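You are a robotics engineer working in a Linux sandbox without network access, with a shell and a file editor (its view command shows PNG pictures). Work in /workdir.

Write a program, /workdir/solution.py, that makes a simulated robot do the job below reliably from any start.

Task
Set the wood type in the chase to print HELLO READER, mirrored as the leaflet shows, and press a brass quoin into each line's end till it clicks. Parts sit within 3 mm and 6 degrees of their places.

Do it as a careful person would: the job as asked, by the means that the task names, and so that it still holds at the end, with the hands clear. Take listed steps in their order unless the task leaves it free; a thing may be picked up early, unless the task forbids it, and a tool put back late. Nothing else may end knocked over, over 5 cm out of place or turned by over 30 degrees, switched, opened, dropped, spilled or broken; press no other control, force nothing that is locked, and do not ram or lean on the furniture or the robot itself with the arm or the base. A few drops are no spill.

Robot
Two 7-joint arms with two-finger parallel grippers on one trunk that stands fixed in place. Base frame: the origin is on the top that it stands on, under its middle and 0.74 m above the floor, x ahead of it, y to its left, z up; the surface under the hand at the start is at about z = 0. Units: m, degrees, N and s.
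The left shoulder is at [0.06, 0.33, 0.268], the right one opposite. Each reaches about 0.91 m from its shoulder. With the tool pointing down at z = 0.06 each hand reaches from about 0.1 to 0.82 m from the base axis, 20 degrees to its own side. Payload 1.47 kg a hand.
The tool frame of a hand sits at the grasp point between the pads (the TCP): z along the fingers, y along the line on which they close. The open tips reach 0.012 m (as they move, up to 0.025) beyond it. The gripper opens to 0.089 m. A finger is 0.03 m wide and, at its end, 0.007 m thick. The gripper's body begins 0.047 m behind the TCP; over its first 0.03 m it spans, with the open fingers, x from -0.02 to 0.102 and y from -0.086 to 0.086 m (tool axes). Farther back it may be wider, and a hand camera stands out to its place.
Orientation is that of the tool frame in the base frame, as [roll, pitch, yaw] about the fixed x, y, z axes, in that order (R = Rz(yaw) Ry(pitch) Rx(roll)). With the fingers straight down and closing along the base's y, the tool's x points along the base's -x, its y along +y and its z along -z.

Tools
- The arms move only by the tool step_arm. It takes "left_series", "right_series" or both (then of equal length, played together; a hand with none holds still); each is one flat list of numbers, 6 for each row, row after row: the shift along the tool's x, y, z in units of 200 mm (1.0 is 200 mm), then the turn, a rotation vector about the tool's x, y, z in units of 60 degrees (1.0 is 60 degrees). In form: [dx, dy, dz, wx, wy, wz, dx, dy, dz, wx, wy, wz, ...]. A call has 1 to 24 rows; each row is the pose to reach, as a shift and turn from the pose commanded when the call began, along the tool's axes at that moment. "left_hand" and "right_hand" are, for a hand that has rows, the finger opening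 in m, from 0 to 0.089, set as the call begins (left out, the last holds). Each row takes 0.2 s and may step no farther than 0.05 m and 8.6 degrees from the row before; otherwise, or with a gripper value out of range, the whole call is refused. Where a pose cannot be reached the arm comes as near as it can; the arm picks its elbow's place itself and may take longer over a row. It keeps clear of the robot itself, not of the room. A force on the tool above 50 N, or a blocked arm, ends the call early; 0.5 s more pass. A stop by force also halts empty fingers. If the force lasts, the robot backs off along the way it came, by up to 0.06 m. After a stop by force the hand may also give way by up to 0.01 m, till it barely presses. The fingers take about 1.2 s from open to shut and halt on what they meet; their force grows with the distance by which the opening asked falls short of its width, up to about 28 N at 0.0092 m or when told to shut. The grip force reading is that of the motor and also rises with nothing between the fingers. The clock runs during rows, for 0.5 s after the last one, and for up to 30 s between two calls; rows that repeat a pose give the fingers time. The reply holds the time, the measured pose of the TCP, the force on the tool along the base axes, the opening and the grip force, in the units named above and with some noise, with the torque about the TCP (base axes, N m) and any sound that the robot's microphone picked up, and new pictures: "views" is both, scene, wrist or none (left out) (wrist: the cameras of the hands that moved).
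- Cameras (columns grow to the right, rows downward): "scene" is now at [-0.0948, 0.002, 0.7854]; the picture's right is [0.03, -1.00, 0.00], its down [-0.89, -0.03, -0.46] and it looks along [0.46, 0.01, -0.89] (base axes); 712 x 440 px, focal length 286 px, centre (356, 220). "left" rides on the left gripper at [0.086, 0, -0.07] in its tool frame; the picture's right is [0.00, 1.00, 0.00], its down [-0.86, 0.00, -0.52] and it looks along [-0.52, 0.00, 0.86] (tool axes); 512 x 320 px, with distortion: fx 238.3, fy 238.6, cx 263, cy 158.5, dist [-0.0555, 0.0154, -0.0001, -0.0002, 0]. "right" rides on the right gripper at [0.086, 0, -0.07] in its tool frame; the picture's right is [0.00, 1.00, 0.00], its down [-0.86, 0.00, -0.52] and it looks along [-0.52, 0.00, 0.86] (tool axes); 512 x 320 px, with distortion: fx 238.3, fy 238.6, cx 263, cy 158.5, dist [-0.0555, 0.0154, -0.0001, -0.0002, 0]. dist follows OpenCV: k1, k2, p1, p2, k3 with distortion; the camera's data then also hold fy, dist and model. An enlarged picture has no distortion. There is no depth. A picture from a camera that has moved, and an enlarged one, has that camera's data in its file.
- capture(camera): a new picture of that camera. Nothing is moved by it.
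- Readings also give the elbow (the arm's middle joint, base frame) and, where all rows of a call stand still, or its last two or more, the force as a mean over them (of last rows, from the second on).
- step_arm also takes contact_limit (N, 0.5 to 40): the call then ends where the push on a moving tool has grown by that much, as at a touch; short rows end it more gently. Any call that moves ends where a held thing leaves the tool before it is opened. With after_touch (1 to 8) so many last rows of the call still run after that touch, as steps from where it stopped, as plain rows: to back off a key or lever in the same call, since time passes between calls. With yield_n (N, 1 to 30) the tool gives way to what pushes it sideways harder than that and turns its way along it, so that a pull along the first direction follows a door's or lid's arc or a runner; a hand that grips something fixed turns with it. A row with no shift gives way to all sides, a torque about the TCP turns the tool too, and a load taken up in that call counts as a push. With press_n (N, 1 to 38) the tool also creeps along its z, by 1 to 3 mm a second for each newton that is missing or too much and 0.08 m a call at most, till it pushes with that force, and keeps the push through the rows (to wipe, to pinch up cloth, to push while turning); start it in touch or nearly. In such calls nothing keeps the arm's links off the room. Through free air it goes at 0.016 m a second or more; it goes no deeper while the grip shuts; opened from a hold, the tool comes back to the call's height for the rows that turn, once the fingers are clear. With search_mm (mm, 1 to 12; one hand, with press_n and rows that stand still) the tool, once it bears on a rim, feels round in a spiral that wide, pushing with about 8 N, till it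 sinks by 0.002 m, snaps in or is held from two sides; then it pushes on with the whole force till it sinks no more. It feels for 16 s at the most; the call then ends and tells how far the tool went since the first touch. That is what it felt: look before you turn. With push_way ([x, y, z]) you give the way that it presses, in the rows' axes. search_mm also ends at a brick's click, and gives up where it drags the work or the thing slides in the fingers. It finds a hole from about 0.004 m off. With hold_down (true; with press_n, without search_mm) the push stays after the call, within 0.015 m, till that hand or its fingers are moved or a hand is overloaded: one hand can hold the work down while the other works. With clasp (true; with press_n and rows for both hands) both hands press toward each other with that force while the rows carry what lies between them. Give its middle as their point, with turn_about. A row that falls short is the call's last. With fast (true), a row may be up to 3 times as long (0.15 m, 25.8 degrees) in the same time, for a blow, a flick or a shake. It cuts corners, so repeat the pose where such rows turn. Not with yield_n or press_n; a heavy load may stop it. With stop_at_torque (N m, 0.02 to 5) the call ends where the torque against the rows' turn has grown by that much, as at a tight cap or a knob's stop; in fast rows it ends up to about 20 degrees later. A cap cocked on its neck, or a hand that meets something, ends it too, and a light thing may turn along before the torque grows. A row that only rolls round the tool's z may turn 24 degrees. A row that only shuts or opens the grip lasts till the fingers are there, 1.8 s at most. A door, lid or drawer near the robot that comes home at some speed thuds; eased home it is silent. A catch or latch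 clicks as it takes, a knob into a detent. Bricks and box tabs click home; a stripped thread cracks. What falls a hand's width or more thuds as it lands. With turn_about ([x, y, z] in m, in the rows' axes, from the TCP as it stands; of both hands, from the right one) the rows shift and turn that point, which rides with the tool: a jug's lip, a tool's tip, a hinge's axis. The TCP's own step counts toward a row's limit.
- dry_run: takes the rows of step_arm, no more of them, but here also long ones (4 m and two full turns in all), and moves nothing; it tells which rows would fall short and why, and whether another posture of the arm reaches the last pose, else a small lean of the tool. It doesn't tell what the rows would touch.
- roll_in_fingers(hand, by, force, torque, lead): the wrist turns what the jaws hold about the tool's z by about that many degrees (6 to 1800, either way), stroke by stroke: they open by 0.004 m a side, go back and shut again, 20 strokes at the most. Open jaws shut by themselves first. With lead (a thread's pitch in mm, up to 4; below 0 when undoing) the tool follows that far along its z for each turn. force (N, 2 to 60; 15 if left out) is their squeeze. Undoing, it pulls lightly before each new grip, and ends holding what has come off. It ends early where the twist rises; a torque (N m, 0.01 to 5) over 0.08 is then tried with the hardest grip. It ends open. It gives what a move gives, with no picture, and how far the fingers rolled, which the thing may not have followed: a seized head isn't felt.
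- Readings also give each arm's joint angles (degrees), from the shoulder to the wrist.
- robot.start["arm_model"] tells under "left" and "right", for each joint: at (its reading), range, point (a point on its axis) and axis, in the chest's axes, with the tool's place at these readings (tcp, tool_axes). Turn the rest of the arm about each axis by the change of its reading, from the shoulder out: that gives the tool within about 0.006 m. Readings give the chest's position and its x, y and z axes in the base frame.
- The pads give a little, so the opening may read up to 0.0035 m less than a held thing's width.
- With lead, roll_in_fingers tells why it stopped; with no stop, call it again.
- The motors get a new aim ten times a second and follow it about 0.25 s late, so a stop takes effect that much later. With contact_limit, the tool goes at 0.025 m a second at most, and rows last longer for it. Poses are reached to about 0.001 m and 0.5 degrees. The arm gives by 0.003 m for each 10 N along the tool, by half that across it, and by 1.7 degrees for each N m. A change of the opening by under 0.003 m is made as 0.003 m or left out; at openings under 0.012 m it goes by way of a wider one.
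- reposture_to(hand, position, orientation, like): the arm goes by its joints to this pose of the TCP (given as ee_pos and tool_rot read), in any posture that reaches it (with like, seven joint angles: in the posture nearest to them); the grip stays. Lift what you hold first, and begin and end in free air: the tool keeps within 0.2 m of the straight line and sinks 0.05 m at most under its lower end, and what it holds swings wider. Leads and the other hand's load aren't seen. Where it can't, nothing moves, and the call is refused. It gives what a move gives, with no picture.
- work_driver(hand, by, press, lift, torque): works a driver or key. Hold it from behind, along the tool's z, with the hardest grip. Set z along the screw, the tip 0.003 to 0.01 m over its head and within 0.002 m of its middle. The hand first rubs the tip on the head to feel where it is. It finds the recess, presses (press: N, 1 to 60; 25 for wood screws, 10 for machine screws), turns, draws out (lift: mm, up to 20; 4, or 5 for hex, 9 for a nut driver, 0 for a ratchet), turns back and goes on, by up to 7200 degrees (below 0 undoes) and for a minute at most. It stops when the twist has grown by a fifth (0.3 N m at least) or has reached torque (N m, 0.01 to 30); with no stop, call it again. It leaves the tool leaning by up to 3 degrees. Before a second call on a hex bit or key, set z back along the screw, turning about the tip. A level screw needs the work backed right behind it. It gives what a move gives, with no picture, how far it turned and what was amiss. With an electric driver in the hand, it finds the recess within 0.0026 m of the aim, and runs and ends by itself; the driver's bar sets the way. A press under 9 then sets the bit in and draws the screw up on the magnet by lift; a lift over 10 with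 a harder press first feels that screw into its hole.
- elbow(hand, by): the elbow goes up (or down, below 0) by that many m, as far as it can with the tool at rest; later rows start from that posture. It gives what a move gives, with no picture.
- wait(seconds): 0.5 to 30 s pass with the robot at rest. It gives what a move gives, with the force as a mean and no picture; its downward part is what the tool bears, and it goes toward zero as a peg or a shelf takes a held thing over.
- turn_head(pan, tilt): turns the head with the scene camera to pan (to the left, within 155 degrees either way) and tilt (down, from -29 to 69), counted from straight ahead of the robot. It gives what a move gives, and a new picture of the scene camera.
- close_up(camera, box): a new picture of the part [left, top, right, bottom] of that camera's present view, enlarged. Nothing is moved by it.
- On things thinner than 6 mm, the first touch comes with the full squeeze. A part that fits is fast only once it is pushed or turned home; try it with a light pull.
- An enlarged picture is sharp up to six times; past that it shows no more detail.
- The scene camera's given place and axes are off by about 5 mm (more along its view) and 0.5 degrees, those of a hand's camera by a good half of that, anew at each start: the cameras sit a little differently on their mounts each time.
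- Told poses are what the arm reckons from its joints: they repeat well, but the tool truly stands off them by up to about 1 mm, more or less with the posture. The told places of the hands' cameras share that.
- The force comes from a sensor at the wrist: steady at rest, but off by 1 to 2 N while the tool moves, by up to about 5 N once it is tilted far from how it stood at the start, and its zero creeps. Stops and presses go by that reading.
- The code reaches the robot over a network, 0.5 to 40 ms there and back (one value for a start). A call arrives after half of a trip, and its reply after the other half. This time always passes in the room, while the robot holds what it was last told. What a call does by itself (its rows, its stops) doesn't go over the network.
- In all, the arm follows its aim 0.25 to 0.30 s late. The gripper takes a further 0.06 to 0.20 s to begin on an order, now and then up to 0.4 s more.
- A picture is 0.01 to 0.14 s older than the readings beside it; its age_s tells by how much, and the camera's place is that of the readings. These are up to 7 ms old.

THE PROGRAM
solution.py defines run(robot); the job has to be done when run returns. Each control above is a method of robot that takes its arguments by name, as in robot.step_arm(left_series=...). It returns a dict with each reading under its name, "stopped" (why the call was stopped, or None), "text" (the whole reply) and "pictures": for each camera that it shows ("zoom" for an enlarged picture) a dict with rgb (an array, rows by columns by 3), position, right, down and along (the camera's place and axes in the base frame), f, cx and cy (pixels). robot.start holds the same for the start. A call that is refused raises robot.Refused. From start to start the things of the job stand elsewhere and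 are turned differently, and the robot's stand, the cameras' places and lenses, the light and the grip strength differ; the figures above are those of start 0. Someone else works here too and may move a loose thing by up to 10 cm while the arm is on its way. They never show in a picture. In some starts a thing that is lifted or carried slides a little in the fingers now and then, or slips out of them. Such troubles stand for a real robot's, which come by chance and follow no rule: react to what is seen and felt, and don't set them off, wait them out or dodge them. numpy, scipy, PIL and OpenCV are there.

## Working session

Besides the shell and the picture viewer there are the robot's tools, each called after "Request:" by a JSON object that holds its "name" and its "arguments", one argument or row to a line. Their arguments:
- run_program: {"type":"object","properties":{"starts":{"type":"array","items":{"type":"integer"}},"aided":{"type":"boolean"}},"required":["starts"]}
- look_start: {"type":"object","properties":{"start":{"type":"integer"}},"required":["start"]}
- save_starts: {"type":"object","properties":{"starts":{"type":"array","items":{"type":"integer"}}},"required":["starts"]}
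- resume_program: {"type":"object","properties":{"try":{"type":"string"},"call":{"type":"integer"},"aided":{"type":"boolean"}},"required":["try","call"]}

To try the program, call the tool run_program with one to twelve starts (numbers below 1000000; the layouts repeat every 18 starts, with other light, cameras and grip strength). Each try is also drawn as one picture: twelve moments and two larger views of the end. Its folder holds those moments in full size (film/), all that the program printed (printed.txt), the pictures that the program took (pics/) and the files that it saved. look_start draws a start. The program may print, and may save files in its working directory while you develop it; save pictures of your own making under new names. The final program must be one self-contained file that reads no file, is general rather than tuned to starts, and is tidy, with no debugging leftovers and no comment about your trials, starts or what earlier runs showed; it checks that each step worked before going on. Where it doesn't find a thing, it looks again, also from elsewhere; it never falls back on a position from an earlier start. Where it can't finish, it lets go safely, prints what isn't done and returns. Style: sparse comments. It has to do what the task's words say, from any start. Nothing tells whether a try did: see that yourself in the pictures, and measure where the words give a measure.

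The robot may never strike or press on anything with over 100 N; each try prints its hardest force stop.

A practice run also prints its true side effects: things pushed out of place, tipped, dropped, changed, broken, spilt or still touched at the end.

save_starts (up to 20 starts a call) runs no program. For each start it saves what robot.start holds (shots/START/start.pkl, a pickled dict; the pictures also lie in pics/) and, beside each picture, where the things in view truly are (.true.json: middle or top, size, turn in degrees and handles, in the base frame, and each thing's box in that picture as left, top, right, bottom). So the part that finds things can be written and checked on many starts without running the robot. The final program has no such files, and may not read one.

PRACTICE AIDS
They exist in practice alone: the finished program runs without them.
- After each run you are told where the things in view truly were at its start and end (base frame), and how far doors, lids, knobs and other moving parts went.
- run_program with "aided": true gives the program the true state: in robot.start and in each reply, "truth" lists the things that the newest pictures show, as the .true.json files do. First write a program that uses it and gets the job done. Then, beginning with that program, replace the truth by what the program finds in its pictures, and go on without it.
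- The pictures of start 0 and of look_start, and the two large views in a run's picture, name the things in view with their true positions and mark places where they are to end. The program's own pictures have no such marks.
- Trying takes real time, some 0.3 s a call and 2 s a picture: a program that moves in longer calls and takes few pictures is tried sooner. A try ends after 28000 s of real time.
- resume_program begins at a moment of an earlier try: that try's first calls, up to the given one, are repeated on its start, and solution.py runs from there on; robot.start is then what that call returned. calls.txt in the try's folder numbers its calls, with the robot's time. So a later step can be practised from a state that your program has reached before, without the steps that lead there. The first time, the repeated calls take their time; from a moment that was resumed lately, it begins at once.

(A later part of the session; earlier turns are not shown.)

Request:
{"name": "run_program", "arguments": {
  "starts": [0],
  "aided": true
}}

```text
start 0: the program ran to its end; ended at 3 s after 15 calls; force stops 0; side effects: none; picture: runs/003_start0/film.png
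truly, at the start (base frame, m): letter h block middle [0.407, 0.181, 0.012], turned -142.0 degrees; letter e block middle [0.352, -0.245, 0.012], turned 98.0 degrees; letter l block middle [0.298, 0.385, 0.012], turned 156.0 degrees; letter l block middle [0.206, -0.12, 0.012], turned 155.0 degrees; letter o block middle [0.162, 0.282, 0.012], turned -114.0 degrees; letter r block middle [0.355, -0.302, 0.012], turned 122.0 degrees; letter e block middle [0.444, 0.013, 0.012], turned 42.0 degrees; letter a block middle [0.18, -0.042, 0.012], turned -135.0 degrees; letter d block middle [0.178, 0.1, 0.012], turned 46.0 degrees; letter e block middle [0.368, -0.145, 0.012], turned -106.0 degrees; letter r block middle [0.233, 0.12, 0.012], turned 54.0 degrees; brass quoin middle [0.432, 0.068, 0.008], turned -172.0 degrees; brass quoin middle [0.302, -0.145, 0.008], turned -95.0 degrees; teal pen blank middle [0.407, -0.42, 0.087], turned -90.0 degrees; pink pen blank middle [0.407, -0.48, 0.087], turned -90.0 degrees; pen blank holder middle [0.408, -0.45, 0.02], turned -90.0 degrees
truly, at the end (base frame, m): letter h block middle [0.407, 0.181, 0.012], turned -142.0 degrees; letter e block middle [0.352, -0.245, 0.012], turned 98.0 degrees; letter l block middle [0.298, 0.385, 0.012], turned 156.0 degrees; letter l block middle [0.206, -0.12, 0.012], turned 155.0 degrees; letter o block middle [0.162, 0.282, 0.012], turned -114.0 degrees; letter r block middle [0.355, -0.302, 0.012], turned 122.0 degrees; letter e block middle [0.444, 0.013, 0.012], turned 42.0 degrees; letter a block middle [0.18, -0.042, 0.012], turned -135.0 degrees; letter d block middle [0.178, 0.1, 0.012], turned 46.0 degrees; letter e block middle [0.368, -0.145, 0.012], turned -106.0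 degrees; letter r block middle [0.233, 0.12, 0.012], turned 54.0 degrees; brass quoin middle [0.432, 0.068, 0.008], turned -172.0 degrees; brass quoin middle [0.302, -0.145, 0.008], turned -95.0 degrees; teal pen blank middle [0.407, -0.42, 0.087], turned -90.0 degrees; pen end knob middle [0.307, -0.361, 0.016], turned -90.0 degrees; pink pen blank middle [0.407, -0.48, 0.087], turned -90.0 degrees
 'foot_top_z': [0.0, 0.023]}, {'name': 'letter l block', 'centre': [0.298, 0.385, 0.012], 'size': [0.02, 0.03, 0.023], 'yaw': 156.0, 'tilt': 0, 'foot_top_z': [0.0, 0.023]}, {'name': 'letter l block', 'centre': [0.206, -0.12, 0.012], 'size': [0.02, 0.03, 0.023], 'yaw': 155.0, 'tilt': 0, 'foot_top_z': [0.0, 0.023]}, {'name': 'letter o block', 'centre': [0.162, 0.282, 0.012], 'size': [0.024, 0.03, 0.023], 'yaw': -114.0, 'tilt': 0, 'foot_top_z': [0.0, 0.023]}, {'name': 'letter r block', 'centre': [0.355, -0.302, 0.012], 'size': [0.024, 0.03, 0.023], 'yaw': 122.0, 'tilt': 0, 'foot_top_z': [0.0, 0.023]}, {'name': 'letter e block', 'centre': [0.444, 0.013, 0.012], 'size': [0.021, 0.03, 0.023], 'yaw': 42.0, 'tilt': 0, 'foot_top_z': [0.0, 0.023]}, {'name': 'letter a block', 'centre': [0.18, -0.042, 0.012], 'size': [0.027, 0.03, 0.023], 'yaw': -135.0, 'tilt': 0, 'foot_top_z': [0.0, 0.023]}, {'name': 'letter d block', 'centre': [0.178, 0.1, 0.012], 'size': [0.025, 0.03, 0.023], 'yaw': 46.0, 'tilt': 0, 'foot_top_z': [0.0, 0.023]}, {'name': 'letter e block', 'centre': [0.368, -0.145, 0.012], 'size': [0.021, 0.03, 0.023], 'yaw': -106.0, 'tilt': 0, 'foot_top_z': [0.0, 0.023]}, {'name': 'letter r block', 'centre': [0.233, 0.12, 0.012], 'size': [0.024, 0.03, 0.023], 'yaw': 54.0, 'tilt': 0, 'foot_top_z': [0.0, 0.023]}, {'name': 'brass quoin', 'centre': [0.432, 0.068, 0.008], 'size': [0.016, 0.03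, 0.02], 'yaw': -172.0, 'tilt': 90, 'foot_top_z': [0.0, 0.016]}, {'name': 'brass quoin', 'centre': [0.302, -0.145, 0.008], 'size': [0.016, 0.03, 0.02], 'yaw': -95.0, 'tilt': 90, 'foot_top_z': [0.0, 0.016]}, {'name': 'teal pen blank', 'centre': [0.407, -0.42, 0.087], 'size': [0.012, 0.012, 0.164], 'yaw': -90.0, 'tilt': 0, 'foot_top_z': [0.005, 0.169]}, {'name': 'pink pen blank', 'centre': [0.407, -0.48, 0.087], 'size': [0.012, 0.012, 0.164], 'yaw': -90.0, 'tilt': 0, 'foot_top_z': [0.005, 0.169]}, {'name': 'pen blank holder', 'centre': [0.408, -0.45, 0.02], 'size': [0.12, 0.06, 0.04], 'yaw': -90.0, 'tilt': 0, 'foot_top_z': [0.0, 0.04]}]
['Refused', '__class__', '__delattr__', '__dict__', '__dir__', '__doc__', '__eq__', '__firstlineno__', '__format__', '__ge__', '__getattr__', '__getattribute__', '__getstate__', '__gt__', '__hash__', '__init__', '__init_subclass__', '__le__', '__lt__', '__module__', '__ne__', '__new__', '__reduce__', '__reduce_ex__', '__repr__', '__setattr__', '__sizeof__', '__static_attributes__', '__str__', '__subclasshook__', '__weakref__', '_answer', '_n', 'start']
```

```bash
cd /workdir; ls -R runs/003_start0; cat runs/003_start0/calls.txt; cut -c1-600 runs/003_start0/printed.txt
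```

```text
runs/003_start0:
calls.txt
film
film.png
pics
printed.txt
solution.py

runs/003_start0/film:
00_0s.png
01_0s.png
02_0s.png
03_3s.png
04_3s.png
05_3s.png
06_3s.png
07_3s.png
08_3s.png
09_3s.png
10_3s.png
11_3s.png

runs/003_start0/pics:
000_left.json
000_left.png
000_right.json
000_right.png
000_scene.json
000_scene.png
001_zoom.json
001_zoom.png
002_zoom.json
002_zoom.png
003_zoom.json
003_zoom.png
004_zoom.json
004_zoom.png
005_zoom.json
005_zoom.png
006_zoom.json
006_zoom.png
007_zoom.json
007_zoom.png
008_zoom.json
008_zoom.png
009_left.json
009_left.png
009_scene.json
009_scene.png
010_zoom.json
010_zoom.png
011_zoom.json
011_zoom.png
012_zoom.json
012_zoom.png
013_zoom.json
013_zoom.png
014_zoom.json
014_zoom.png
015_zoom.json
015_zoom.png
1 0.1 s close_up
2 0.1 s close_up
3 0.2 s close_up
4 0.2 s close_up
5 0.2 s close_up
6 0.3 s close_up
7 0.3 s close_up
8 0.4 s close_up
9 2.7 s step_arm
10 2.8 s close_up
11 2.8 s close_up
12 2.9 s close_up
13 3.0 s close_up
14 3.0 s close_up
15 3.1 s close_up
{'position': array([-0.0948,  0.002 ,  0.7854]), 'right': array([ 0.0315, -0.9995,  0.    ]), 'down': array([-0.8878, -0.028 , -0.4593]), 'along': array([ 0.4591,  0.0145, -0.8883]), 'f': 1143.1, 'cx': 240.0, 'cy': 600.0, 'age_s': 0.075, 'rgb': (440, 712, 3)}
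4.00 times; it has an f, cx and cy of its own
{'position': array([-0.0948,  0.002 ,  0.7854]), 'right': array([ 0.0315, -0.9995,  0.    ]), 'down': array([-0.8878, -0.028 , -0.4593]), 'along': array([ 0.4591,  0.0145, -0.8883]), 'f': 1676.5, 'cx': 332.5, 'cy': 234.7, 'age_s': 0.092, 'rgb': (440, 712, 3)}
dict_keys(['stopped', 'text', '5.87 times; it has an f, cx and cy of its own', 'truth', 'pictures'])
{'position': array([0.2926, 0.1027, 0.3604]), 'right': array([0.0012, 1.    , 0.0011]), 'down': array([ 0.8564, -0.0016,  0.5163]), 'along': array([ 5.163e-01,  4.000e-04, -8.564e-01]), 'f': 668.9, 'cx': 775.1, 'cy': 58.1, 'age_s': 0.083, 'rgb': (320, 512, 3)}
{'position': array([0.2926, 0.1027, 0.3604]), 'right': array([0.0012, 1.    , 0.0011]), 'down': array([ 0.8564, -0.0016,  0.5162]), 'along': array([ 5.162e-01,  4.000e-04, -8.564e-01]), 'f': 706.5, 'cx': 341.2, 'cy': 55.7, 'age_s': 0.08, 'rgb': (320, 512, 3)}
{'position': array([0.2926, 0.1027, 0.3604]), 'right': array([0.0012, 1.    , 0.0011]), 'down': array([ 0.8564, -0.0016,  0.5162]), 'along': array([ 5.162e-01,  4.000e-04, -8.564e-01]), 'f': 668.2, 'cx': 775.6, 'cy': -165.1, 'age_s': 0.097, 'rgb': (320, 512, 3)}
{'position': array([0.2926, 0.1027, 0.3604]), 'right': array([0.0012, 1.    , 0.0011]), 'down': array([ 0.8564, -0.0015,  0.5162]), 'along': array([ 5.162e-01,  4.000e-04, -8.564e-01]), 'f': 696.0, 'cx': 340.9, 'cy': -173.5, 'age_s': 0.07, 'rgb': (320, 512, 3)}
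{'position': array([0.2926, 0.1027, 0.3604]), 'right': array([0.0012, 1.    , 0.0011]), 'down': array([ 0.8564, -0.0015,  0.5162]), 'along': array([ 5.162e-01,  3.000e-04, -8.564e-01]), 'f': 588.1, 'cx': 418.4, 'cy': 410.6, 'age_s': 0.087, 'rgb': (320, 512, 3)}
time_s: 2.7
left_ee_pos: [0.298, 0.303, 0.2903]
left_tool_rot: [180.0, -0.1, 180.0]
left_contact_force: [0.3, -0.4, 0.3]
left_ft_torque: [0.06, 0.04, 0.01]
left_opening: 0.0888
left_gripper_force: 0.0
left_joint angles: [37.8, -53.0, -20.5, 144.8, -16.1, 86.6, -153.9]
left_elbow: [-0.0899, 0.47, 0.4842]
right_ee_pos: [0.4343, -0.2809, 0.2399]
right_tool_rot: [180.0, 0.0, 180.0]
right_contact_force: [-0.1, 0.0, 0.2]
right_ft_torque: [0.0, -0.01, 0.0]
right_opening: 0.0888
right_gripper_force: 0.0
right_joint angles: [84.6, -46.7, -60.6, 130.5, -40.1, 80.0, -137.6]
right_elbow: [0.0871, -0.5291, 0.488]
left joints allow a turn about the tool's z of: [100.0, -360.0]
chest position: [-0.0, 0.0001, 0.2682]
chest axes: [[1.0, 0.0, 0.0], [0.0, 1.0, 0.0], [0.0, 0.0, 1.0]]
head pan, tilt: [1.8, 62.7]
dict_keys(['stopped', 'text', 'time_s', 'left_ee_pos', 'left_tool_rot', 'left_contact_force', 'left_ft_torque', 'left_opening', 'left_gripper_force', 'left_joint angles', 'left_elbow', 'right_ee_pos', 'right_tool_rot', 'right_contact_force', 'right_ft_torque', 'right_opening', 'right_gripper_force', 'right_joint angles', 'right_elbow', "left joints allow a turn about the tool's z of", 'chest position', 'chest axes', 'head pan, tilt', 'truth', 'pictures'])
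{'position': array([-0.0948,  0.002 ,  0.7854]), 'right': array([ 0.0315, -0.9995,  0.    ]), 'down': array([-0.8878, -0.028 , -0.4593]), 'along': array([ 0.4591,  0.0145, -0.8883]), 'f': 285.8, 'cx': 356.0, 'cy': 220.0, 'age_s': 0.091, 'rgb': (440, 712, 3)}
{'position': array([-0.0948,  0.002 ,  0.7854]), 'right': array([ 0.0315, -0.9995,  0.    ]), 'down': array([-0.8878, -0.028 , -0.4593]), 'along': array([ 0.4591,  0.0145, -0.8883]), 'f': 419.1, 'cx': 364.8, 'cy': 176.0, 'age_s': 0.084, 'rgb': (440, 712, 3)}
[{'name': 'letter h block', 'centre': [0.407, 0.181, 0.012], 'size': [0.026, 0.03, 0.023], 'yaw': -142.0, 'tilt': 0, 'foot_top_z': [0.0, 0.023]}, {'name': 'letter e block', 'centre': [0.352, -0.245, 0.012], 'size': [0.021, 0.03, 0.023], 'yaw': 98.0, 'tilt': 0, 'foot_top_z': [0.0, 0.023]}, {'name': 'letter l block', 'centre': [0.298, 0.385, 0.012], 'size': [0.02, 0.03, 0.023], 'yaw': 156.0, 'tilt': 0, 'foot_top_z': [0.0, 0.023]}, {'name': 'letter l block', 'centre': [0.206, -0.12, 0.012], 'size': [0.02, 0.03, 0.023], 'yaw': 155.0, 'tilt': 0, 'foot_top_z': [0.0, 0.023]}, {'name': 'letter o block
['Refused', '__class__', '__delattr__', '__dict__', '__dir__', '__doc__', '__eq__', '__firstlineno__', '__format__', '__ge__', '__getattr__', '__getattribute__', '__getstate__', '__gt__', '__hash__', '__init__', '__init_subclass__', '__le__', '__lt__', '__module__', '__ne__', '__new__', '__reduce__', '__reduce_ex__', '__repr__', '__setattr__', '__sizeof__', '__static_attributes__', '__str__', '__subclasshook__', '__weakref__', '_answer', '_n', 'start']
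```

View /workdir/runs/003_start0/pics/010_zoom.png

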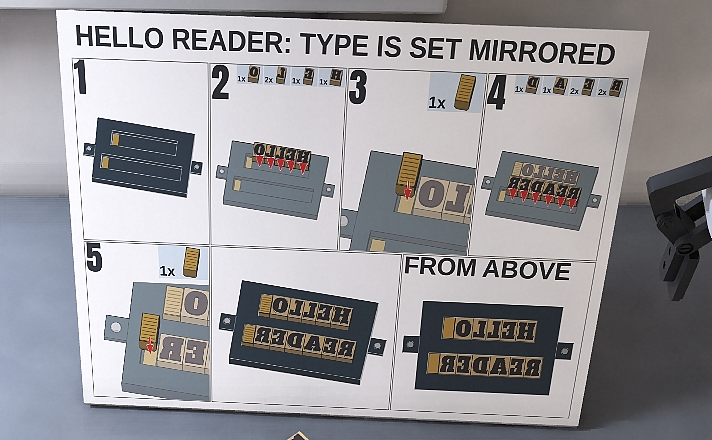

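View /workdir/runs/003_start0/pics/002_zoom.png

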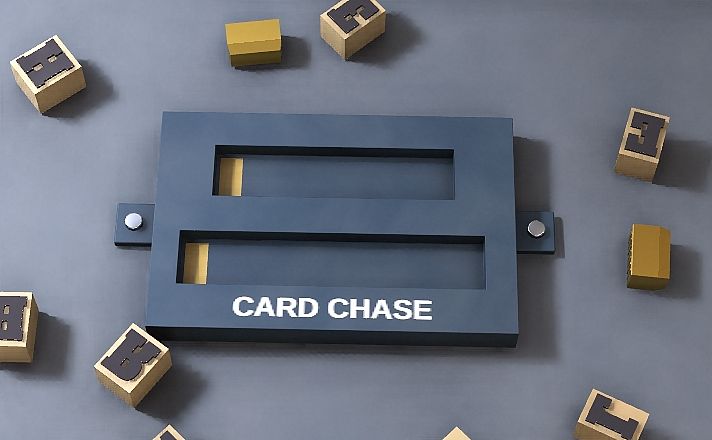

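```bash
cd /workdir; python3 -c "
from PIL import Image
M=Image.new('RGB',(1024,960))
for i,n in enumerate([3,4,5,6,7,8]):
    M.paste(Image.open(f'runs/003_start0/pics/{n:03d}_zoom.png').rotate(180),((i%2)*512,(i//2)*320))
M.save('/tmp/a.png')"
```

```text
(no output)
```

View /tmp/a.png

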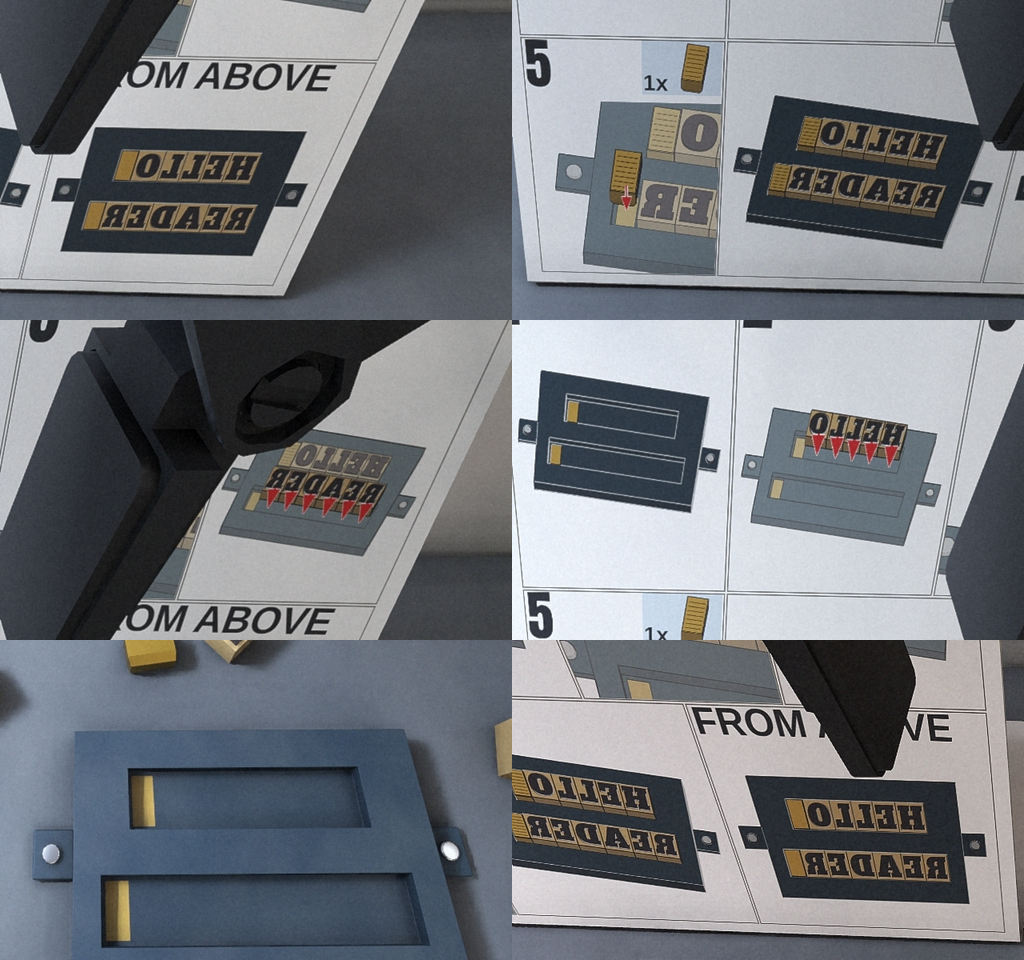

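```bash
mkdir -p /workdir/dev; cd /workdir; cat > dev/base.py <<'E'
import numpy as np, time, pickle
from scipy.spatial.transform import Rotation as Rot
def down(yaw,tilt=0):
    # tool x at azimuth yaw; tilt>0 lifts the camera side
    R=Rot.from_euler('z',yaw,degrees=True).as_matrix()@np.diag([1.,-1,-1])
    return R@Rot.from_euler('y',tilt,degrees=True).as_matrix()
class B:
    def __init__(s,robot):
        s.r=robot; s.last=robot.start; s.log=[]
    def pose(s,h):
        return np.array(s.last[h+'_ee_pos'],float), Rot.from_euler('xyz',s.last[h+'_tool_rot'],degrees=True).as_matrix()
    def move(s,h,p,R=None,step=0.045,ang=8,**kw):
        p=np.array(p,float)
        while True:
            p0,R0=s.pose(h)
            if R is None: R=R0
            d=R0.T@(p-p0); w=Rot.from_matrix(R0.T@R).as_rotvec(degrees=True)
            n=max(1,int(np.ceil(max(np.linalg.norm(d)/step,np.linalg.norm(w)/ang))))
            rows=[]
            for i in range(1,min(n,24)+1):
                rows+=list(d*i/n/0.2)+list(w*i/n/60)
            k={(h+'_hand' if a=='hand' else a):b for a,b in kw.items()}
            s.last=s.r.step_arm(**{h+'_series':[float(x) for x in rows]},**k)
            if s.last['stopped']: print('stopped',s.last['stopped'])
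            if n<=24 or s.last['stopped']: return s.last
    def zoom(s,h,P,half,tag=''):
        p,R=s.pose(h)
        c=p+R@np.array([0.086,0,-0.07]); d=R.T@(np.array(P)-c)
        x=d[1]; y=d@[-0.856,0,-0.517]; z=d@[-0.517,0,0.856]
        u=263+238.3*x/z; v=158.5+238.3*y/z; w=238.3*half/z
        box=[max(0,u-w*1.6),max(0,v-w),min(512,u+w*1.6),min(320,v+w)]
        r=s.r.close_up(camera=h,box=[int(round(b)) for b in box])
        s.log.append(dict(tag=tag,h=h,pic=r['pictures']['zoom'],p=p,R=R,P=P,truth=r.get('truth')))
        return r
    def save(s):
        pickle.dump(s.log,open('log.pkl','wb'))
E
cat dev/base.py > solution.py; cat >> solution.py <<'E'
def run(robot):
    b=B(robot)
    q=np.array([0.302,-0.145,0.008])
    b.move('left',[0.3,0.3,0.25])
    b.move('right',[0.3,-0.15,0.2])
    for yaw in (180,135,90,45,0,-45,-90):
        R=down(yaw)
        b.move('right',q+[0,0,0.05]-R[:,0]*-0.03,R); print(yaw,b.last['right_joint angles'],b.last['right_ee_pos'],b.last['right_tool_rot'])
        b.zoom('right',q,0.022,'q')
    c=np.array([0.325,0.01,0.01])
    for yaw in (-90,-45,0,45,90,135,180):
        R=down(yaw)
        b.move('right',c+[0,0,0.09]-R[:,0]*0.03,R,views='wrist' if yaw%90==0 else 'none'); print(yaw,b.last['right_joint angles'],b.last['right_ee_pos'],b.last['right_tool_rot'])
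        if yaw%90==0:
            b.zoom('right',c,0.08,'c')
            b.zoom('right',c+[0.0,0.06,0],0.04,'c')
    print(b.last['text'])
    b.save()
E
```

```text
(no output)
```

Request:
{"name": "run_program", "arguments": {
  "starts": [0],
  "aided": true
}}

```text
start 0: the program ran to its end; ended at 31 s after 31 calls; force stops 0; side effects: none; picture: runs/004_start0/film.png
truly, at the start (base frame, m): letter h block middle [0.407, 0.181, 0.012], turned -142.0 degrees; letter e block middle [0.352, -0.245, 0.012], turned 98.0 degrees; letter l block middle [0.298, 0.385, 0.012], turned 156.0 degrees; letter l block middle [0.206, -0.12, 0.012], turned 155.0 degrees; letter o block middle [0.162, 0.282, 0.012], turned -114.0 degrees; letter r block middle [0.355, -0.302, 0.012], turned 122.0 degrees; letter e block middle [0.444, 0.013, 0.012], turned 42.0 degrees; letter a block middle [0.18, -0.042, 0.012], turned -135.0 degrees; letter d block middle [0.178, 0.1, 0.012], turned 46.0 degrees; letter e block middle [0.368, -0.145, 0.012], turned -106.0 degrees; letter r block middle [0.233, 0.12, 0.012], turned 54.0 degrees; brass quoin middle [0.432, 0.068, 0.008], turned -172.0 degrees; brass quoin middle [0.302, -0.145, 0.008], turned -95.0 degrees; teal pen blank middle [0.407, -0.42, 0.087], turned -90.0 degrees; pink pen blank middle [0.407, -0.48, 0.087], turned -90.0 degrees; pen blank holder middle [0.408, -0.45, 0.02], turned -90.0 degrees
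truly, at the end (base frame, m): letter h block middle [0.407, 0.181, 0.012], turned -142.0 degrees; letter e block middle [0.352, -0.245, 0.012], turned 98.0 degrees; letter l block middle [0.298, 0.385, 0.012], turned 156.0 degrees; letter l block middle [0.206, -0.12, 0.012], turned 155.0 degrees; letter o block middle [0.162, 0.282, 0.012], turned -114.0 degrees; letter r block middle [0.355, -0.302, 0.012], turned 122.0 degrees; letter e block middle [0.444, 0.013, 0.012], turned 42.0 degrees; letter a block middle [0.18, -0.042, 0.012], turned -135.0 degrees; letter d block middle [0.178, 0.1, 0.012], turned 46.0 degrees; letter e block middle [0.368, -0.145, 0.012], turned -106.0 degrees; letter r block middle [0.233, 0.12, 0.012], turned 54.0 degrees; brass quoin middle [0.432, 0.068, 0.008], turned -172.0 degrees; brass quoin middle [0.302, -0.145, 0.008], turned -95.0 degrees; letter b block middle [0.253, 0.185, 0.012], turned -90.0 degrees; type leaflet middle [0.588, -0.02, 0.133], turned -92.0 degrees; letter p block middle [0.387, 0.245, 0.012], turned -89.0 degrees
180 [94.1, -28.2, -61.5, 163.8, -41.9, 38.6, -109.0] [0.2725, -0.1448, 0.0585] [-179.8, 0.0, 179.9]
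135 [91.8, -18.5, -54.6, 161.6, -28.0, 32.4, -72.1] [0.2809, -0.1238, 0.0575] [179.8, -0.4, 134.9]
90 [88.0, -11.3, -49.5, 157.9, -17.4, 30.8, -35.9] [0.3024, -0.1156, 0.0582] [179.9, 0.2, 90.1]
45 [80.3, -7.7, -43.9, 156.0, -10.6, 30.3, 0.8] [0.3232, -0.1237, 0.058] [-180.0, 0.2, 45.1]
0 [74.1, -8.9, -41.7, 157.3, -12.2, 29.8, 43.5] [0.3315, -0.1441, 0.0579] [-180.0, -0.2, -0.2]
-45 [62.9, -12.0, -33.8, 160.6, -12.9, 30.2, 85.8] [0.3236, -0.1666, 0.0579] [179.8, 0.2, -44.8]
-90 [55.0, -16.2, -25.5, 165.3, -14.2, 29.9, 132.8] [0.302, -0.1748, 0.0576] [-179.7, 0.0, -90.0]
-90 [66.5, 7.9, -12.3, 130.5, 2.6, 41.6, 142.3] [0.3251, 0.0389, 0.1011] [-179.9, 0.2, -90.0]
-45 [63.8, 5.0, -7.8, 134.2, 1.1, 40.8, 100.3] [0.3041, 0.032, 0.1] [-179.9, 0.0, -45.1]
0 [60.8, 1.2, -5.6, 138.8, 0.6, 40.1, 54.5] [0.2952, 0.0101, 0.1003] [180.0, 0.3, 0.2]
45 [58.3, -1.1, -5.7, 141.7, -0.3, 39.3, 8.0] [0.3035, -0.0115, 0.0999] [179.9, -0.1, 44.8]
90 [55.8, 0.2, -6.4, 140.2, 0.2, 39.5, -40.8] [0.3252, -0.02, 0.0996] [-180.0, -0.1, 90.0]
135 [53.2, 3.8, -5.0, 135.8, 0.4, 40.6, -87.3] [0.3458, -0.0107, 0.1] [-179.9, 0.0, 135.2]
180 [50.1, 7.4, -1.1, 131.0, 0.1, 41.7, -131.1] [0.3555, 0.0099, 0.0997] [-179.9, 0.0, -179.9]
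time_s: 30.8
left_ee_pos: [0.3009, 0.3001, 0.2508]
left_tool_rot: [-179.9, -0.1, 180.0]
left_contact_force: [0.1, -0.4, 0.1]
left_ft_torque: [0.06, 0.01, 0.01]
left_opening: 0.0888
left_gripper_force: 0.0
left_joint angles: [35.8, -52.4, -21.3, 151.1, -16.9, 79.9, -154.4]
left_elbow: [-0.093, 0.4639, 0.4859]
right_ee_pos: [0.3555, 0.0099, 0.0997]
right_tool_rot: [-179.9, 0.0, -179.9]
right_contact_force: [-0.3, 0.0, -0.2]
right_ft_torque: [0.0, -0.03, -0.01]
right_opening: 0.0888
right_gripper_force: 0.0
right_joint angles: [50.1, 7.4, -1.1, 131.0, 0.1, 41.7, -131.1]
right_elbow: [0.1182, -0.2622, 0.5519]
right joints allow a turn about the tool's z of: [310.0, -40.0]
chest position: [-0.0, 0.0001, 0.2682]
chest axes: [[1.0, 0.0, 0.0], [0.0, 1.0, 0.0], [0.0, 0.0, 1.0]]
head pan, tilt: [1.8, 62.7]
```

```bash
cd /workdir; cat > dev/mont.py <<'E'
import sys
from PIL import Image, ImageDraw
def mont(files,cols,out,scale=1.0):
    ims=[Image.open(f).convert('RGB') for f in files]
    w=int(max(i.width for i in ims)*scale); h=int(max(i.height for i in ims)*scale)
    M=Image.new('RGB',(w*cols,h*((len(ims)+cols-1)//cols)))
    for k,(i,f) in enumerate(zip(ims,files)):
        i=i.resize((int(i.width*scale),int(i.height*scale)),Image.LANCZOS)
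        ImageDraw.Draw(i).text((2,2),f.split('/')[-1],fill=(255,255,0))
        M.paste(i,((k%cols)*w,(k//cols)*h))
    M.save(out)
if __name__=='__main__':
    mont(sys.argv[4:],int(sys.argv[2]),sys.argv[1],float(sys.argv[3]))
E
ls runs/004_start0 runs/004_start0/pics | grep -v json | tr '\n' ' '; python3 dev/mont.py /tmp/a.png 3 1 $(ls runs/004_start0/pics/*zoom.png | head -7);  python3 dev/mont.py /tmp/b.png 3 1 $(ls runs/004_start0/pics/*.png | tail -12)
```

```text
runs/004_start0: calls.txt film film.png log.pkl pics printed.txt solution.py  runs/004_start0/pics: 000_left.png 000_right.png 000_scene.png 005_zoom.png 007_zoom.png 009_zoom.png 012_zoom.png 014_zoom.png 016_zoom.png 019_zoom.png 020_right.png 021_zoom.png 022_zoom.png 025_right.png 026_zoom.png 027_zoom.png 029_right.png 031_zoom.png 032_zoom.png 034_right.png 035_zoom.png 036_zoom.png 
```

View /tmp/a.png

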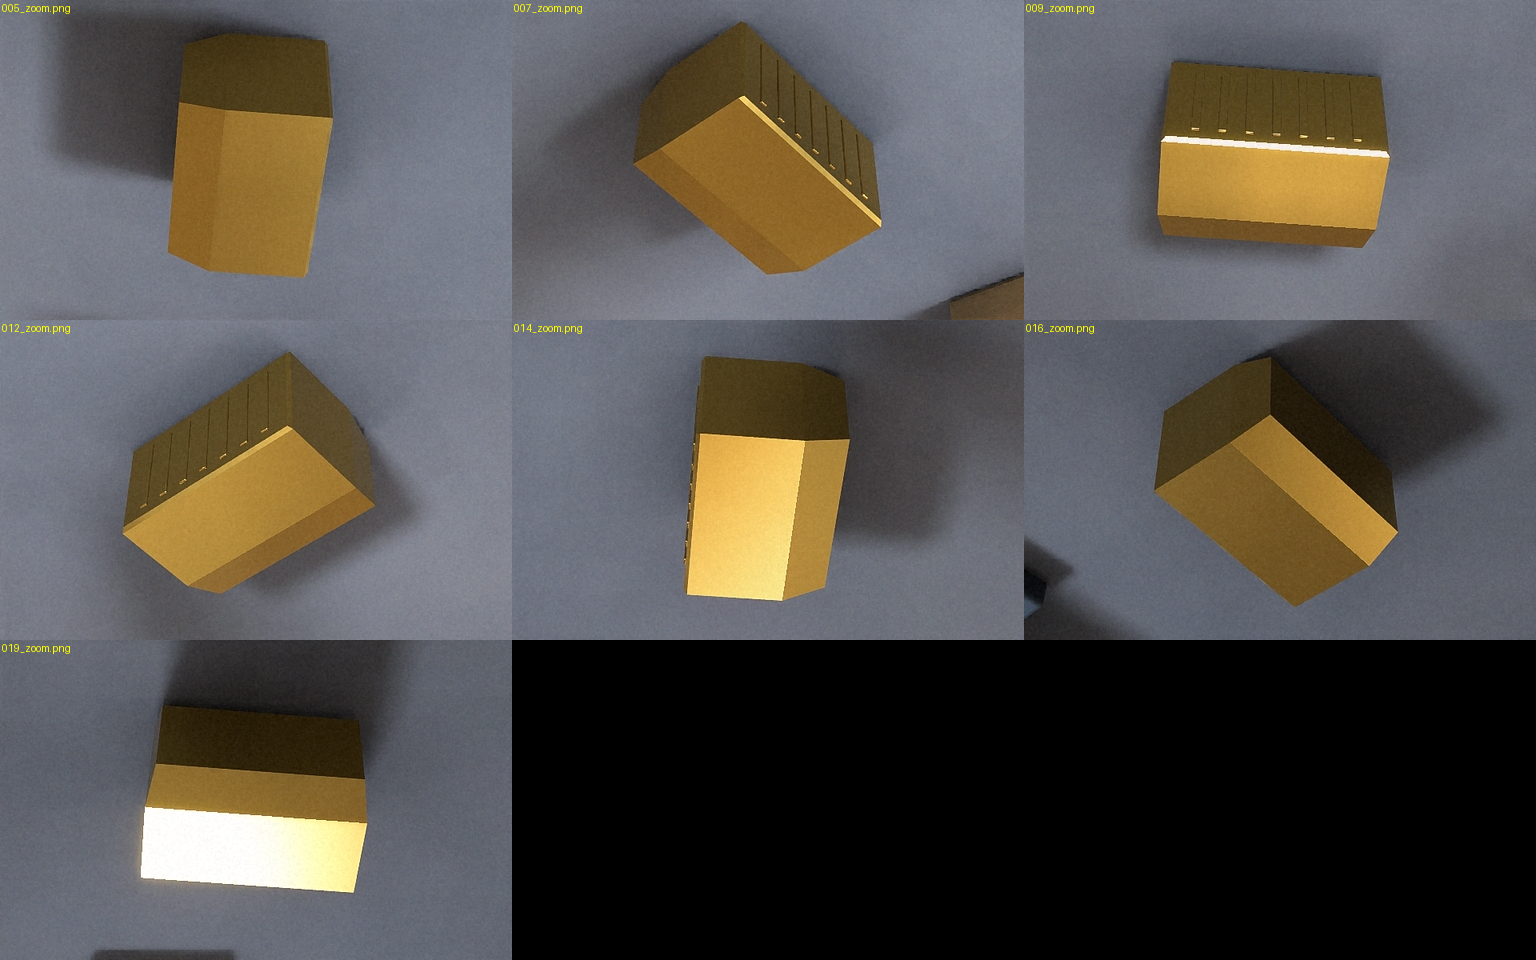

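View /tmp/b.png

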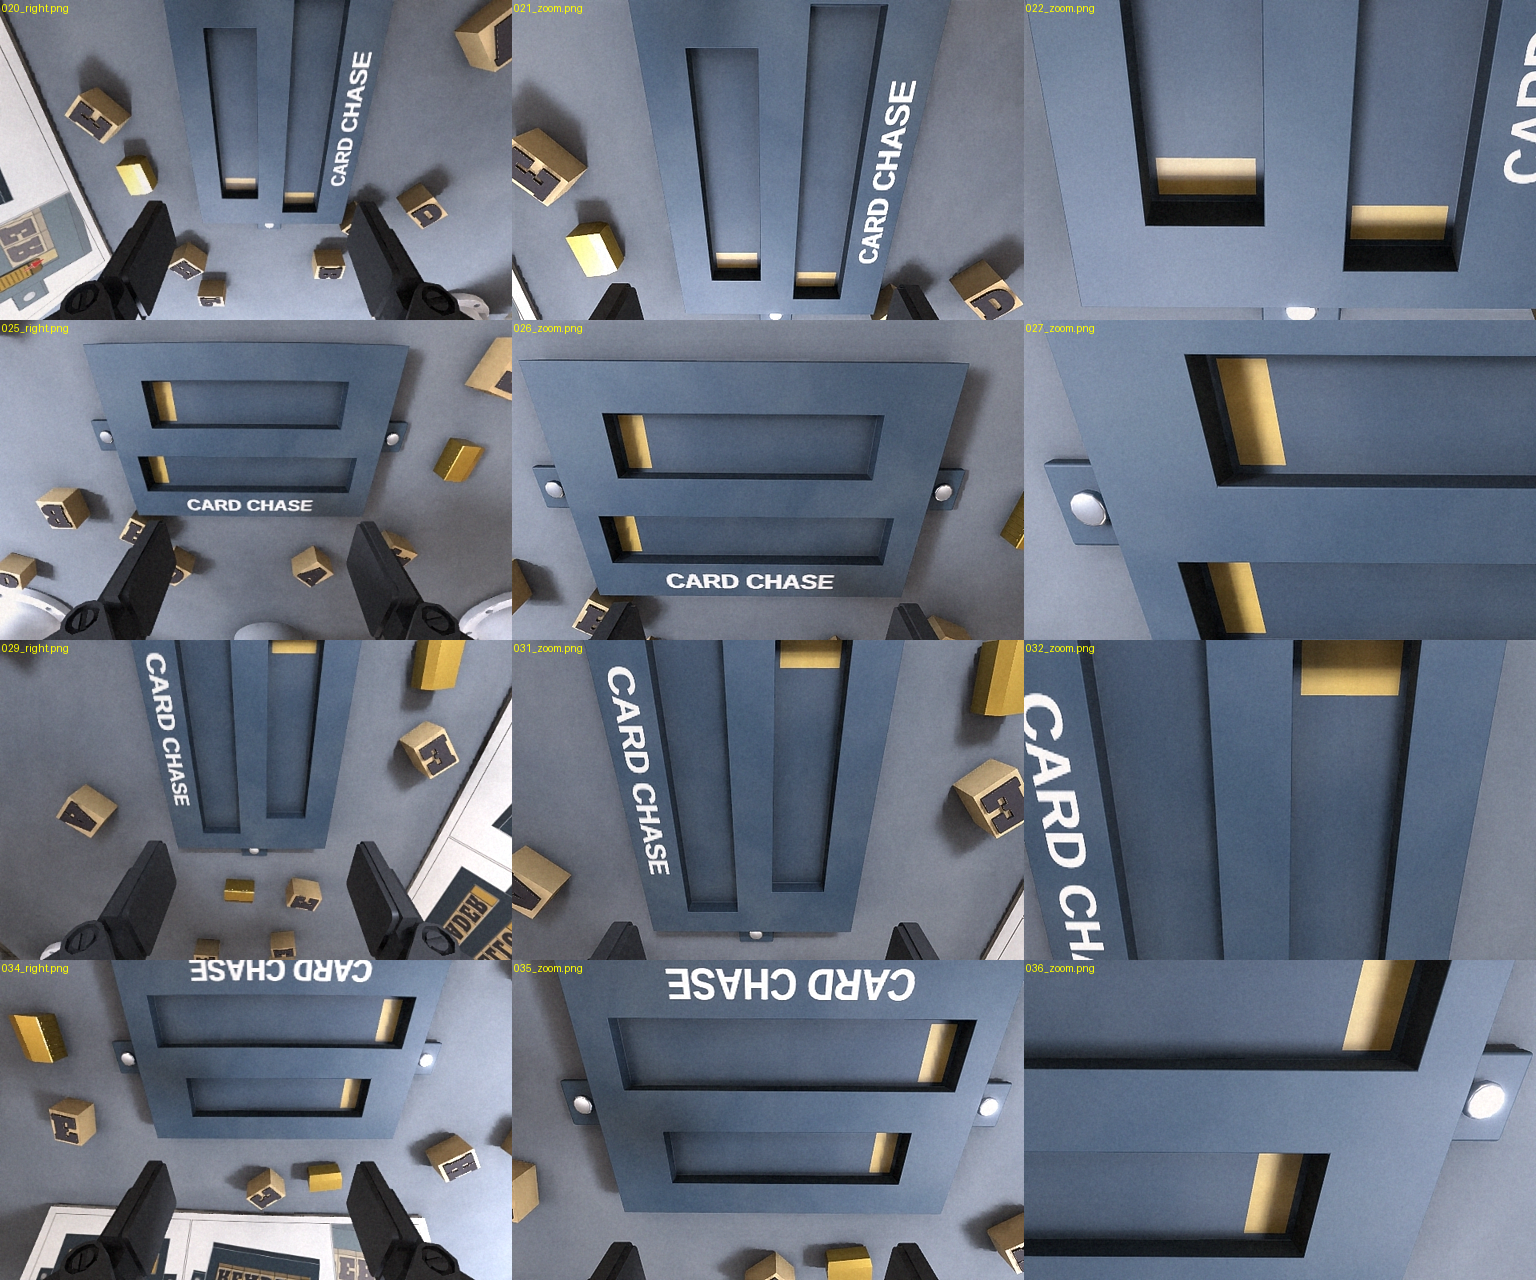

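```bash
cd /workdir; cat > dev/meas1.py <<'E'
import numpy as np, pickle, cv2
from scipy.optimize import least_squares
from scipy.spatial.transform import Rotation as Rot
from scipy.ndimage import map_coordinates, gaussian_filter
L=pickle.load(open('runs/004_start0/log.pkl','rb'))
C=[l for l in L if l['tag']=='c']
def cam(p,d=np.zeros(6)):
    R=np.array([p['right'],p['down'],p['along']]).T
    u,_,v=np.linalg.svd(R); R=u@v
    return p['position']+R@d[:3], R@Rot.from_rotvec(d[3:]).as_matrix()
def proj(p,P,d=np.zeros(6)):
    c,R=cam(p,d); q=(P-c)@R
    return q[...,:2]/q[...,2:]*p['f']+[p['cx']-.5,p['cy']-.5]
def ray(p,uv,d=np.zeros(6)):
    c,R=cam(p,d); r=R@np.array([(uv[0]+.5-p['cx'])/p['f'],(uv[1]+.5-p['cy'])/p['f'],1]); return c,r/np.linalg.norm(r)
def tri(obs,d=np.zeros(6)):
    A=np.zeros((3,3));b=np.zeros(3)
    for p,uv in obs:
        c,r=ray(p,uv,d); M=np.eye(3)-np.outer(r,r); A+=M;b+=M@c
    return np.linalg.solve(A,b)
if __name__=='__main__':
    a,b=C[2]['pic'],C[6]['pic']
    for n,u,v in [('outer fl',(7,41),(429,254)),('outer fr',(457,43),(113,252)),('s1 fl',(90,93),(386,224)),('s1 fr',(373,95),(160,223)),('s1 nr',(359,159),(152,172)),('s1 nl',(107,158),(400,173)),
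      ('s2 fl',(87,196),(442,132)),('s2 fr',(381,198),(112,130)),('s2 nr',(368,245),(96,58)),('s2 nl',(101,243),(465,60)),('bolt l',(42,170),(477,147)),('bolt r',(431,173),(71,145))]:
        print(n,(tri([(a,u),(b,v)])*1000).round(1))
    a,b=C[3]['pic'],C[7]['pic']
    for n,u,v in [('brass1 fr',(242,39),(220,272)),('brass1 nr',(262,145),(234,193)),('brass1 fl',(192,39),(262,273)),('s1 nl',(194,167),(306,194))]:
        print(n,(tri([(a,u),(b,v)])*1000).round(1))
E
python3 dev/meas1.py
```

```text
outer fl [379.6 110.8  22.2]
outer fr [379.1 -72.4  21.1]
s1 fl [359.9  82.4  21.5]
s1 fr [359.2 -41.8  21.4]
s1 nr [329.7 -41.2  20.9]
s1 nl [330.2  82.7  21.2]
s2 fl [309.7  97.7  21.4]
s2 fr [308.7 -56.1  21.5]
s2 nr [278.9 -55.1  22. ]
s2 nl [279.8  98.1  21.2]
bolt l [320.  123.6  11.3]
bolt r [318.8 -83.5  11.8]
brass1 fr [357.5  68.5  12.2]
brass1 nr [333.1  67.7  14.1]
brass1 fl [357.5  80.1  12.7]
s1 nl [330.2  82.5  21.9]
```

```bash
cd /workdir; cat > dev/meas2.py <<'E'
import sys; sys.path.insert(0,'dev')
from meas1 import *
names='x y yaw zt zf ow oh0 oh1 s1a s1b s1c s1d s2a s2b s2c s2d b1a b1b b1c b1d b2a b2b b2c b2d'.split()
# chase frame: u to the right (-y), v away (+x)
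g0=np.array([.3195,.020,0,.0205,.012,.092,-.06,.06, -.0625,.0625,.010,.040, -.077,.077,-.040,-.010, -.060,-.048,.012,.038, -.075,-.063,-.038,-.012])
def rect(a,b,c,d,z): 
    P=[(a,c,z),(b,c,z),(b,d,z),(a,d,z)]; return [(P[i],P[(i+1)%4]) for i in range(4)]
def edges(g):
    x,y,yaw,zt,zf,ow,oh0,oh1=g[:8]
    E=rect(-ow,ow,oh0,oh1,zt)+rect(*g[8:12],zt)+rect(*g[12:16],zt)+rect(*g[16:20],zf)+rect(*g[20:24],zf)
    E=np.array(E); R=Rot.from_euler('z',yaw-np.pi/2).as_matrix()
    return E@R.T+[x,y,0]
def fit(g,d,win):
    obs=[]
    E=edges(g)
    for k,l in enumerate(C):
        p=l['pic']; im=gaussian_filter(p['rgb'].astype(float),(0.8,0.8,0))
        for e,(A,Bp) in enumerate(E):
            for t in np.linspace(.1,.9,12):
                P=A+(Bp-A)*t; uv=proj(p,P,d); tg=proj(p,P+(Bp-A)*.01,d)-uv; tg/=np.linalg.norm(tg); n=np.array([-tg[1],tg[0]])
                if not(win+6<uv[0]<506-win and win+6<uv[1]<314-win): continue
                s=np.arange(-win,win+.01,.25)
                pts=uv+s[:,None,None]*n+np.arange(-4,5)[None,:,None]*tg
                pr=np.stack([map_coordinates(im[...,c],[pts[...,1],pts[...,0]],order=1).mean(1) for c in range(3)],1)
                gr=np.linalg.norm(np.gradient(pr,axis=0),axis=1)*4
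                i=gr.argmax()
                if gr[i]<4 or i in(0,len(s)-1): continue
                obs.append((k,e,t,*(uv+s[i]*n),*n))
    obs=np.array(obs)
    def res(x):
        E=edges(x[:-6]); out=[]
        for k,l in enumerate(C):
            o=obs[obs[:,0]==k]; e=o[:,1].astype(int); P=E[e,0]+(E[e,1]-E[e,0])*o[:,2:3]
            out.append(((proj(l['pic'],P,x[-6:])-o[:,3:5])*o[:,5:7]).sum(1))
        return np.concatenate(out+[x[-6:]/np.array([.003]*3+[.005]*3),[(x[6]+x[7])*0,(x[10]+x[15])*1e5]])
    r=least_squares(res,np.r_[g,d],loss='soft_l1',f_scale=.5,x_scale=.001)
    f=r.fun[:-8]
    print(len(obs),np.median(abs(f)),[np.median(abs(f[obs[:,0]==k])).round(2) for k in range(len(C))])
    return r.x[:-6],r.x[-6:]
g,d=g0,np.zeros(6)
for win in (8,6,4,3,2,2):
    g,d=fit(g,d,win)
print(dict(zip(names,(g*1000).round(2).tolist())),d*1000)
out=[]
for l in C:
    im=l['pic']['rgb'].copy()
    for A,Bp in edges(g):
        a,b=proj(l['pic'],A,d),proj(l['pic'],Bp,d); cv2.line(im,tuple((a*16).astype(int)),tuple((b*16).astype(int)),(255,0,0),1,cv2.LINE_AA,4)
    out.append(im)
cv2.imwrite('/tmp/a.png',np.vstack([np.hstack(out[:2]),np.hstack(out[2:4]),np.hstack(out[6:8])])[...,::-1])
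E
python3 dev/meas2.py
```

```text
1204 0.20082962007007418 [np.float64(0.29), np.float64(0.39), np.float64(0.15), np.float64(0.16), np.float64(0.16), np.float64(0.21), np.float64(0.2), np.float64(0.15)]
1245 0.2276413007149899 [np.float64(0.23), np.float64(0.31), np.float64(0.23), np.float64(0.21), np.float64(0.23), np.float64(0.24), np.float64(0.22), np.float64(0.18)]
1226 0.22184958818389033 [np.float64(0.25), np.float64(0.24), np.float64(0.19), np.float64(0.19), np.float64(0.22), np.float64(0.22), np.float64(0.21), np.float64(0.17)]
1241 0.22751511782236306 [np.float64(0.25), np.float64(0.23), np.float64(0.22), np.float64(0.22), np.float64(0.22), np.float64(0.17), np.float64(0.23), np.float64(0.05)]
1223 0.23545288196650732 [np.float64(0.24), np.float64(0.23), np.float64(0.21), np.float64(0.24), np.float64(0.23), np.float64(0.23), np.float64(0.24), np.float64(0.13)]
1221 0.23493425518303623 [np.float64(0.25), np.float64(0.24), np.float64(0.23), np.float64(0.25), np.float64(0.24), np.float64(0.24), np.float64(0.23), np.float64(0.12)]
{'x': 317.95, 'y': 21.82, 'yaw': -5.54, 'zt': -17.57, 'zf': -28.91, 'ow': 111.33, 'oh0': -69.47, 'oh1': 72.75, 's1a': -76.56, 's1b': 74.35, 's1c': 12.19, 's1d': 48.75, 's2a': -95.02, 's2b': 92.46, 's2c': -48.64, 's2d': -12.19, 'b1a': -73.47, 'b1b': -59.33, 'b1c': 15.28, 'b1d': 45.84, 'b2a': -91.83, 'b2b': -77.71, 'b2c': -45.75, 'b2d': -15.15} [  1.16644611 -13.87498651  -0.01694717  -0.18351541  -2.09283674
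   0.07666049]
```

```bash
cd /workdir; python3 -c "
import sys; sys.path.insert(0,'dev')
from meas1 import *
s=pickle.load(open('shots/0/start.pkl','rb'))
c,r=ray(s['pictures']['scene'],(452,238)); print(c+r*(0.02-c[2])/r[2])"
cat dev/base.py > solution.py; cat >> solution.py <<'E'
def look(b,h,P,yaw,tilt,dist,off=(0,0),**kw):
    R=down(yaw,tilt)
    al=R@np.array([-0.517,0,0.856])
    c=np.array(P)-al*dist+R@np.array([0,off[0],0])+R@np.array([-0.856,0,-0.517])*off[1]
    b.move(h,c-R@np.array([0.086,0,-0.07]),R,**kw)
def run(robot):
    b=B(robot)
    T=[(t['name'],t['centre'],t['yaw']) for t in robot.start['truth'] if 'letter' in t['name']]+[('letter b block',[0.253,0.185,0.012],-90),('letter p block',[0.387,0.245,0.012],-89),('letter f block',[0.262,-0.268,0.012],-90)]
    c=np.array([0.319,0.02,0.015])
    for h,o,sg in (('right','left',-1),('left','right',1)):
        b.move(o,[0.3,-sg*0.42,0.3],down(-sg*-90+180 if 0 else 180))
        b.move(h,[0.3,sg*0.15,0.2],down(180+sg*30))
        for yaw,tilt,dist,off in [(150,0,.2,(0,0)),(150,30,.2,(0,0)),(150,30,.26,(0.05,0)),(90,10,.22,(-.05,0)),(90,25,.18,(.0,.03)),(30,0,.22,(0,0)),(0,20,.2,(0,0)),(0,0,.28,(0.05,0)),(60,0,.2,(0,0)),(120,0,.2,(0,0))]:
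            look(b,h,c,-sg*yaw,tilt,dist,off)
            b.zoom(h,c,0.07,'c')
        for n,P,y in T:
            if (P[1]>0)!=(sg>0): continue
            P=np.array([P[0],P[1],0.023])
            for yaw,tilt in ((120,31),(100,0)):
                look(b,h,P,-sg*yaw,tilt,0.17)
                b.zoom(h,P,0.023,n+' %d'%y)
            b.move(h,b.pose(h)[0]+[0,0,0.05])
    b.save()
E
```

```text
[ 0.24892567 -0.26881318  0.02      ]
```

Request:
{"name": "run_program", "arguments": {
  "starts": [0],
  "aided": true
}}

```text
start 0: the program ran to its end; ended at 111 s after 114 calls; force stops 0; side effects: none; picture: runs/005_start0/film.png
truly, at the start (base frame, m): letter h block middle [0.407, 0.181, 0.012], turned -142.0 degrees; letter e block middle [0.352, -0.245, 0.012], turned 98.0 degrees; letter l block middle [0.298, 0.385, 0.012], turned 156.0 degrees; letter l block middle [0.206, -0.12, 0.012], turned 155.0 degrees; letter o block middle [0.162, 0.282, 0.012], turned -114.0 degrees; letter r block middle [0.355, -0.302, 0.012], turned 122.0 degrees; letter e block middle [0.444, 0.013, 0.012], turned 42.0 degrees; letter a block middle [0.18, -0.042, 0.012], turned -135.0 degrees; letter d block middle [0.178, 0.1, 0.012], turned 46.0 degrees; letter e block middle [0.368, -0.145, 0.012], turned -106.0 degrees; letter r block middle [0.233, 0.12, 0.012], turned 54.0 degrees; brass quoin middle [0.432, 0.068, 0.008], turned -172.0 degrees; brass quoin middle [0.302, -0.145, 0.008], turned -95.0 degrees; teal pen blank middle [0.407, -0.42, 0.087], turned -90.0 degrees; pink pen blank middle [0.407, -0.48, 0.087], turned -90.0 degrees; pen blank holder middle [0.408, -0.45, 0.02], turned -90.0 degrees
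truly, at the end (base frame, m): letter h block middle [0.407, 0.181, 0.012], turned -142.0 degrees; letter e block middle [0.352, -0.245, 0.012], turned 98.0 degrees; letter l block middle [0.298, 0.385, 0.012], turned 156.0 degrees; letter l block middle [0.206, -0.12, 0.012], turned 155.0 degrees; letter o block middle [0.162, 0.282, 0.012], turned -114.0 degrees; letter r block middle [0.355, -0.302, 0.012], turned 122.0 degrees; letter e block middle [0.444, 0.013, 0.012], turned 42.0 degrees; letter a block middle [0.18, -0.042, 0.012], turned -135.0 degrees; letter d block middle [0.178, 0.1, 0.012], turned 46.0 degrees; letter e block middle [0.368, -0.145, 0.012], turned -106.0 degrees; letter r block middle [0.233, 0.12, 0.012], turned 54.0 degrees; brass quoin middle [0.432, 0.068, 0.008], turned -172.0 degrees; brass quoin middle [0.302, -0.145, 0.008], turned -95.0 degrees; letter p block middle [0.387, 0.245, 0.012], turned -89.0 degrees; letter b block middle [0.253, 0.185, 0.012], turned -90.0 degrees; teal pen blank middle [0.417, -0.423, 0.087], turned -104.0 degrees
```

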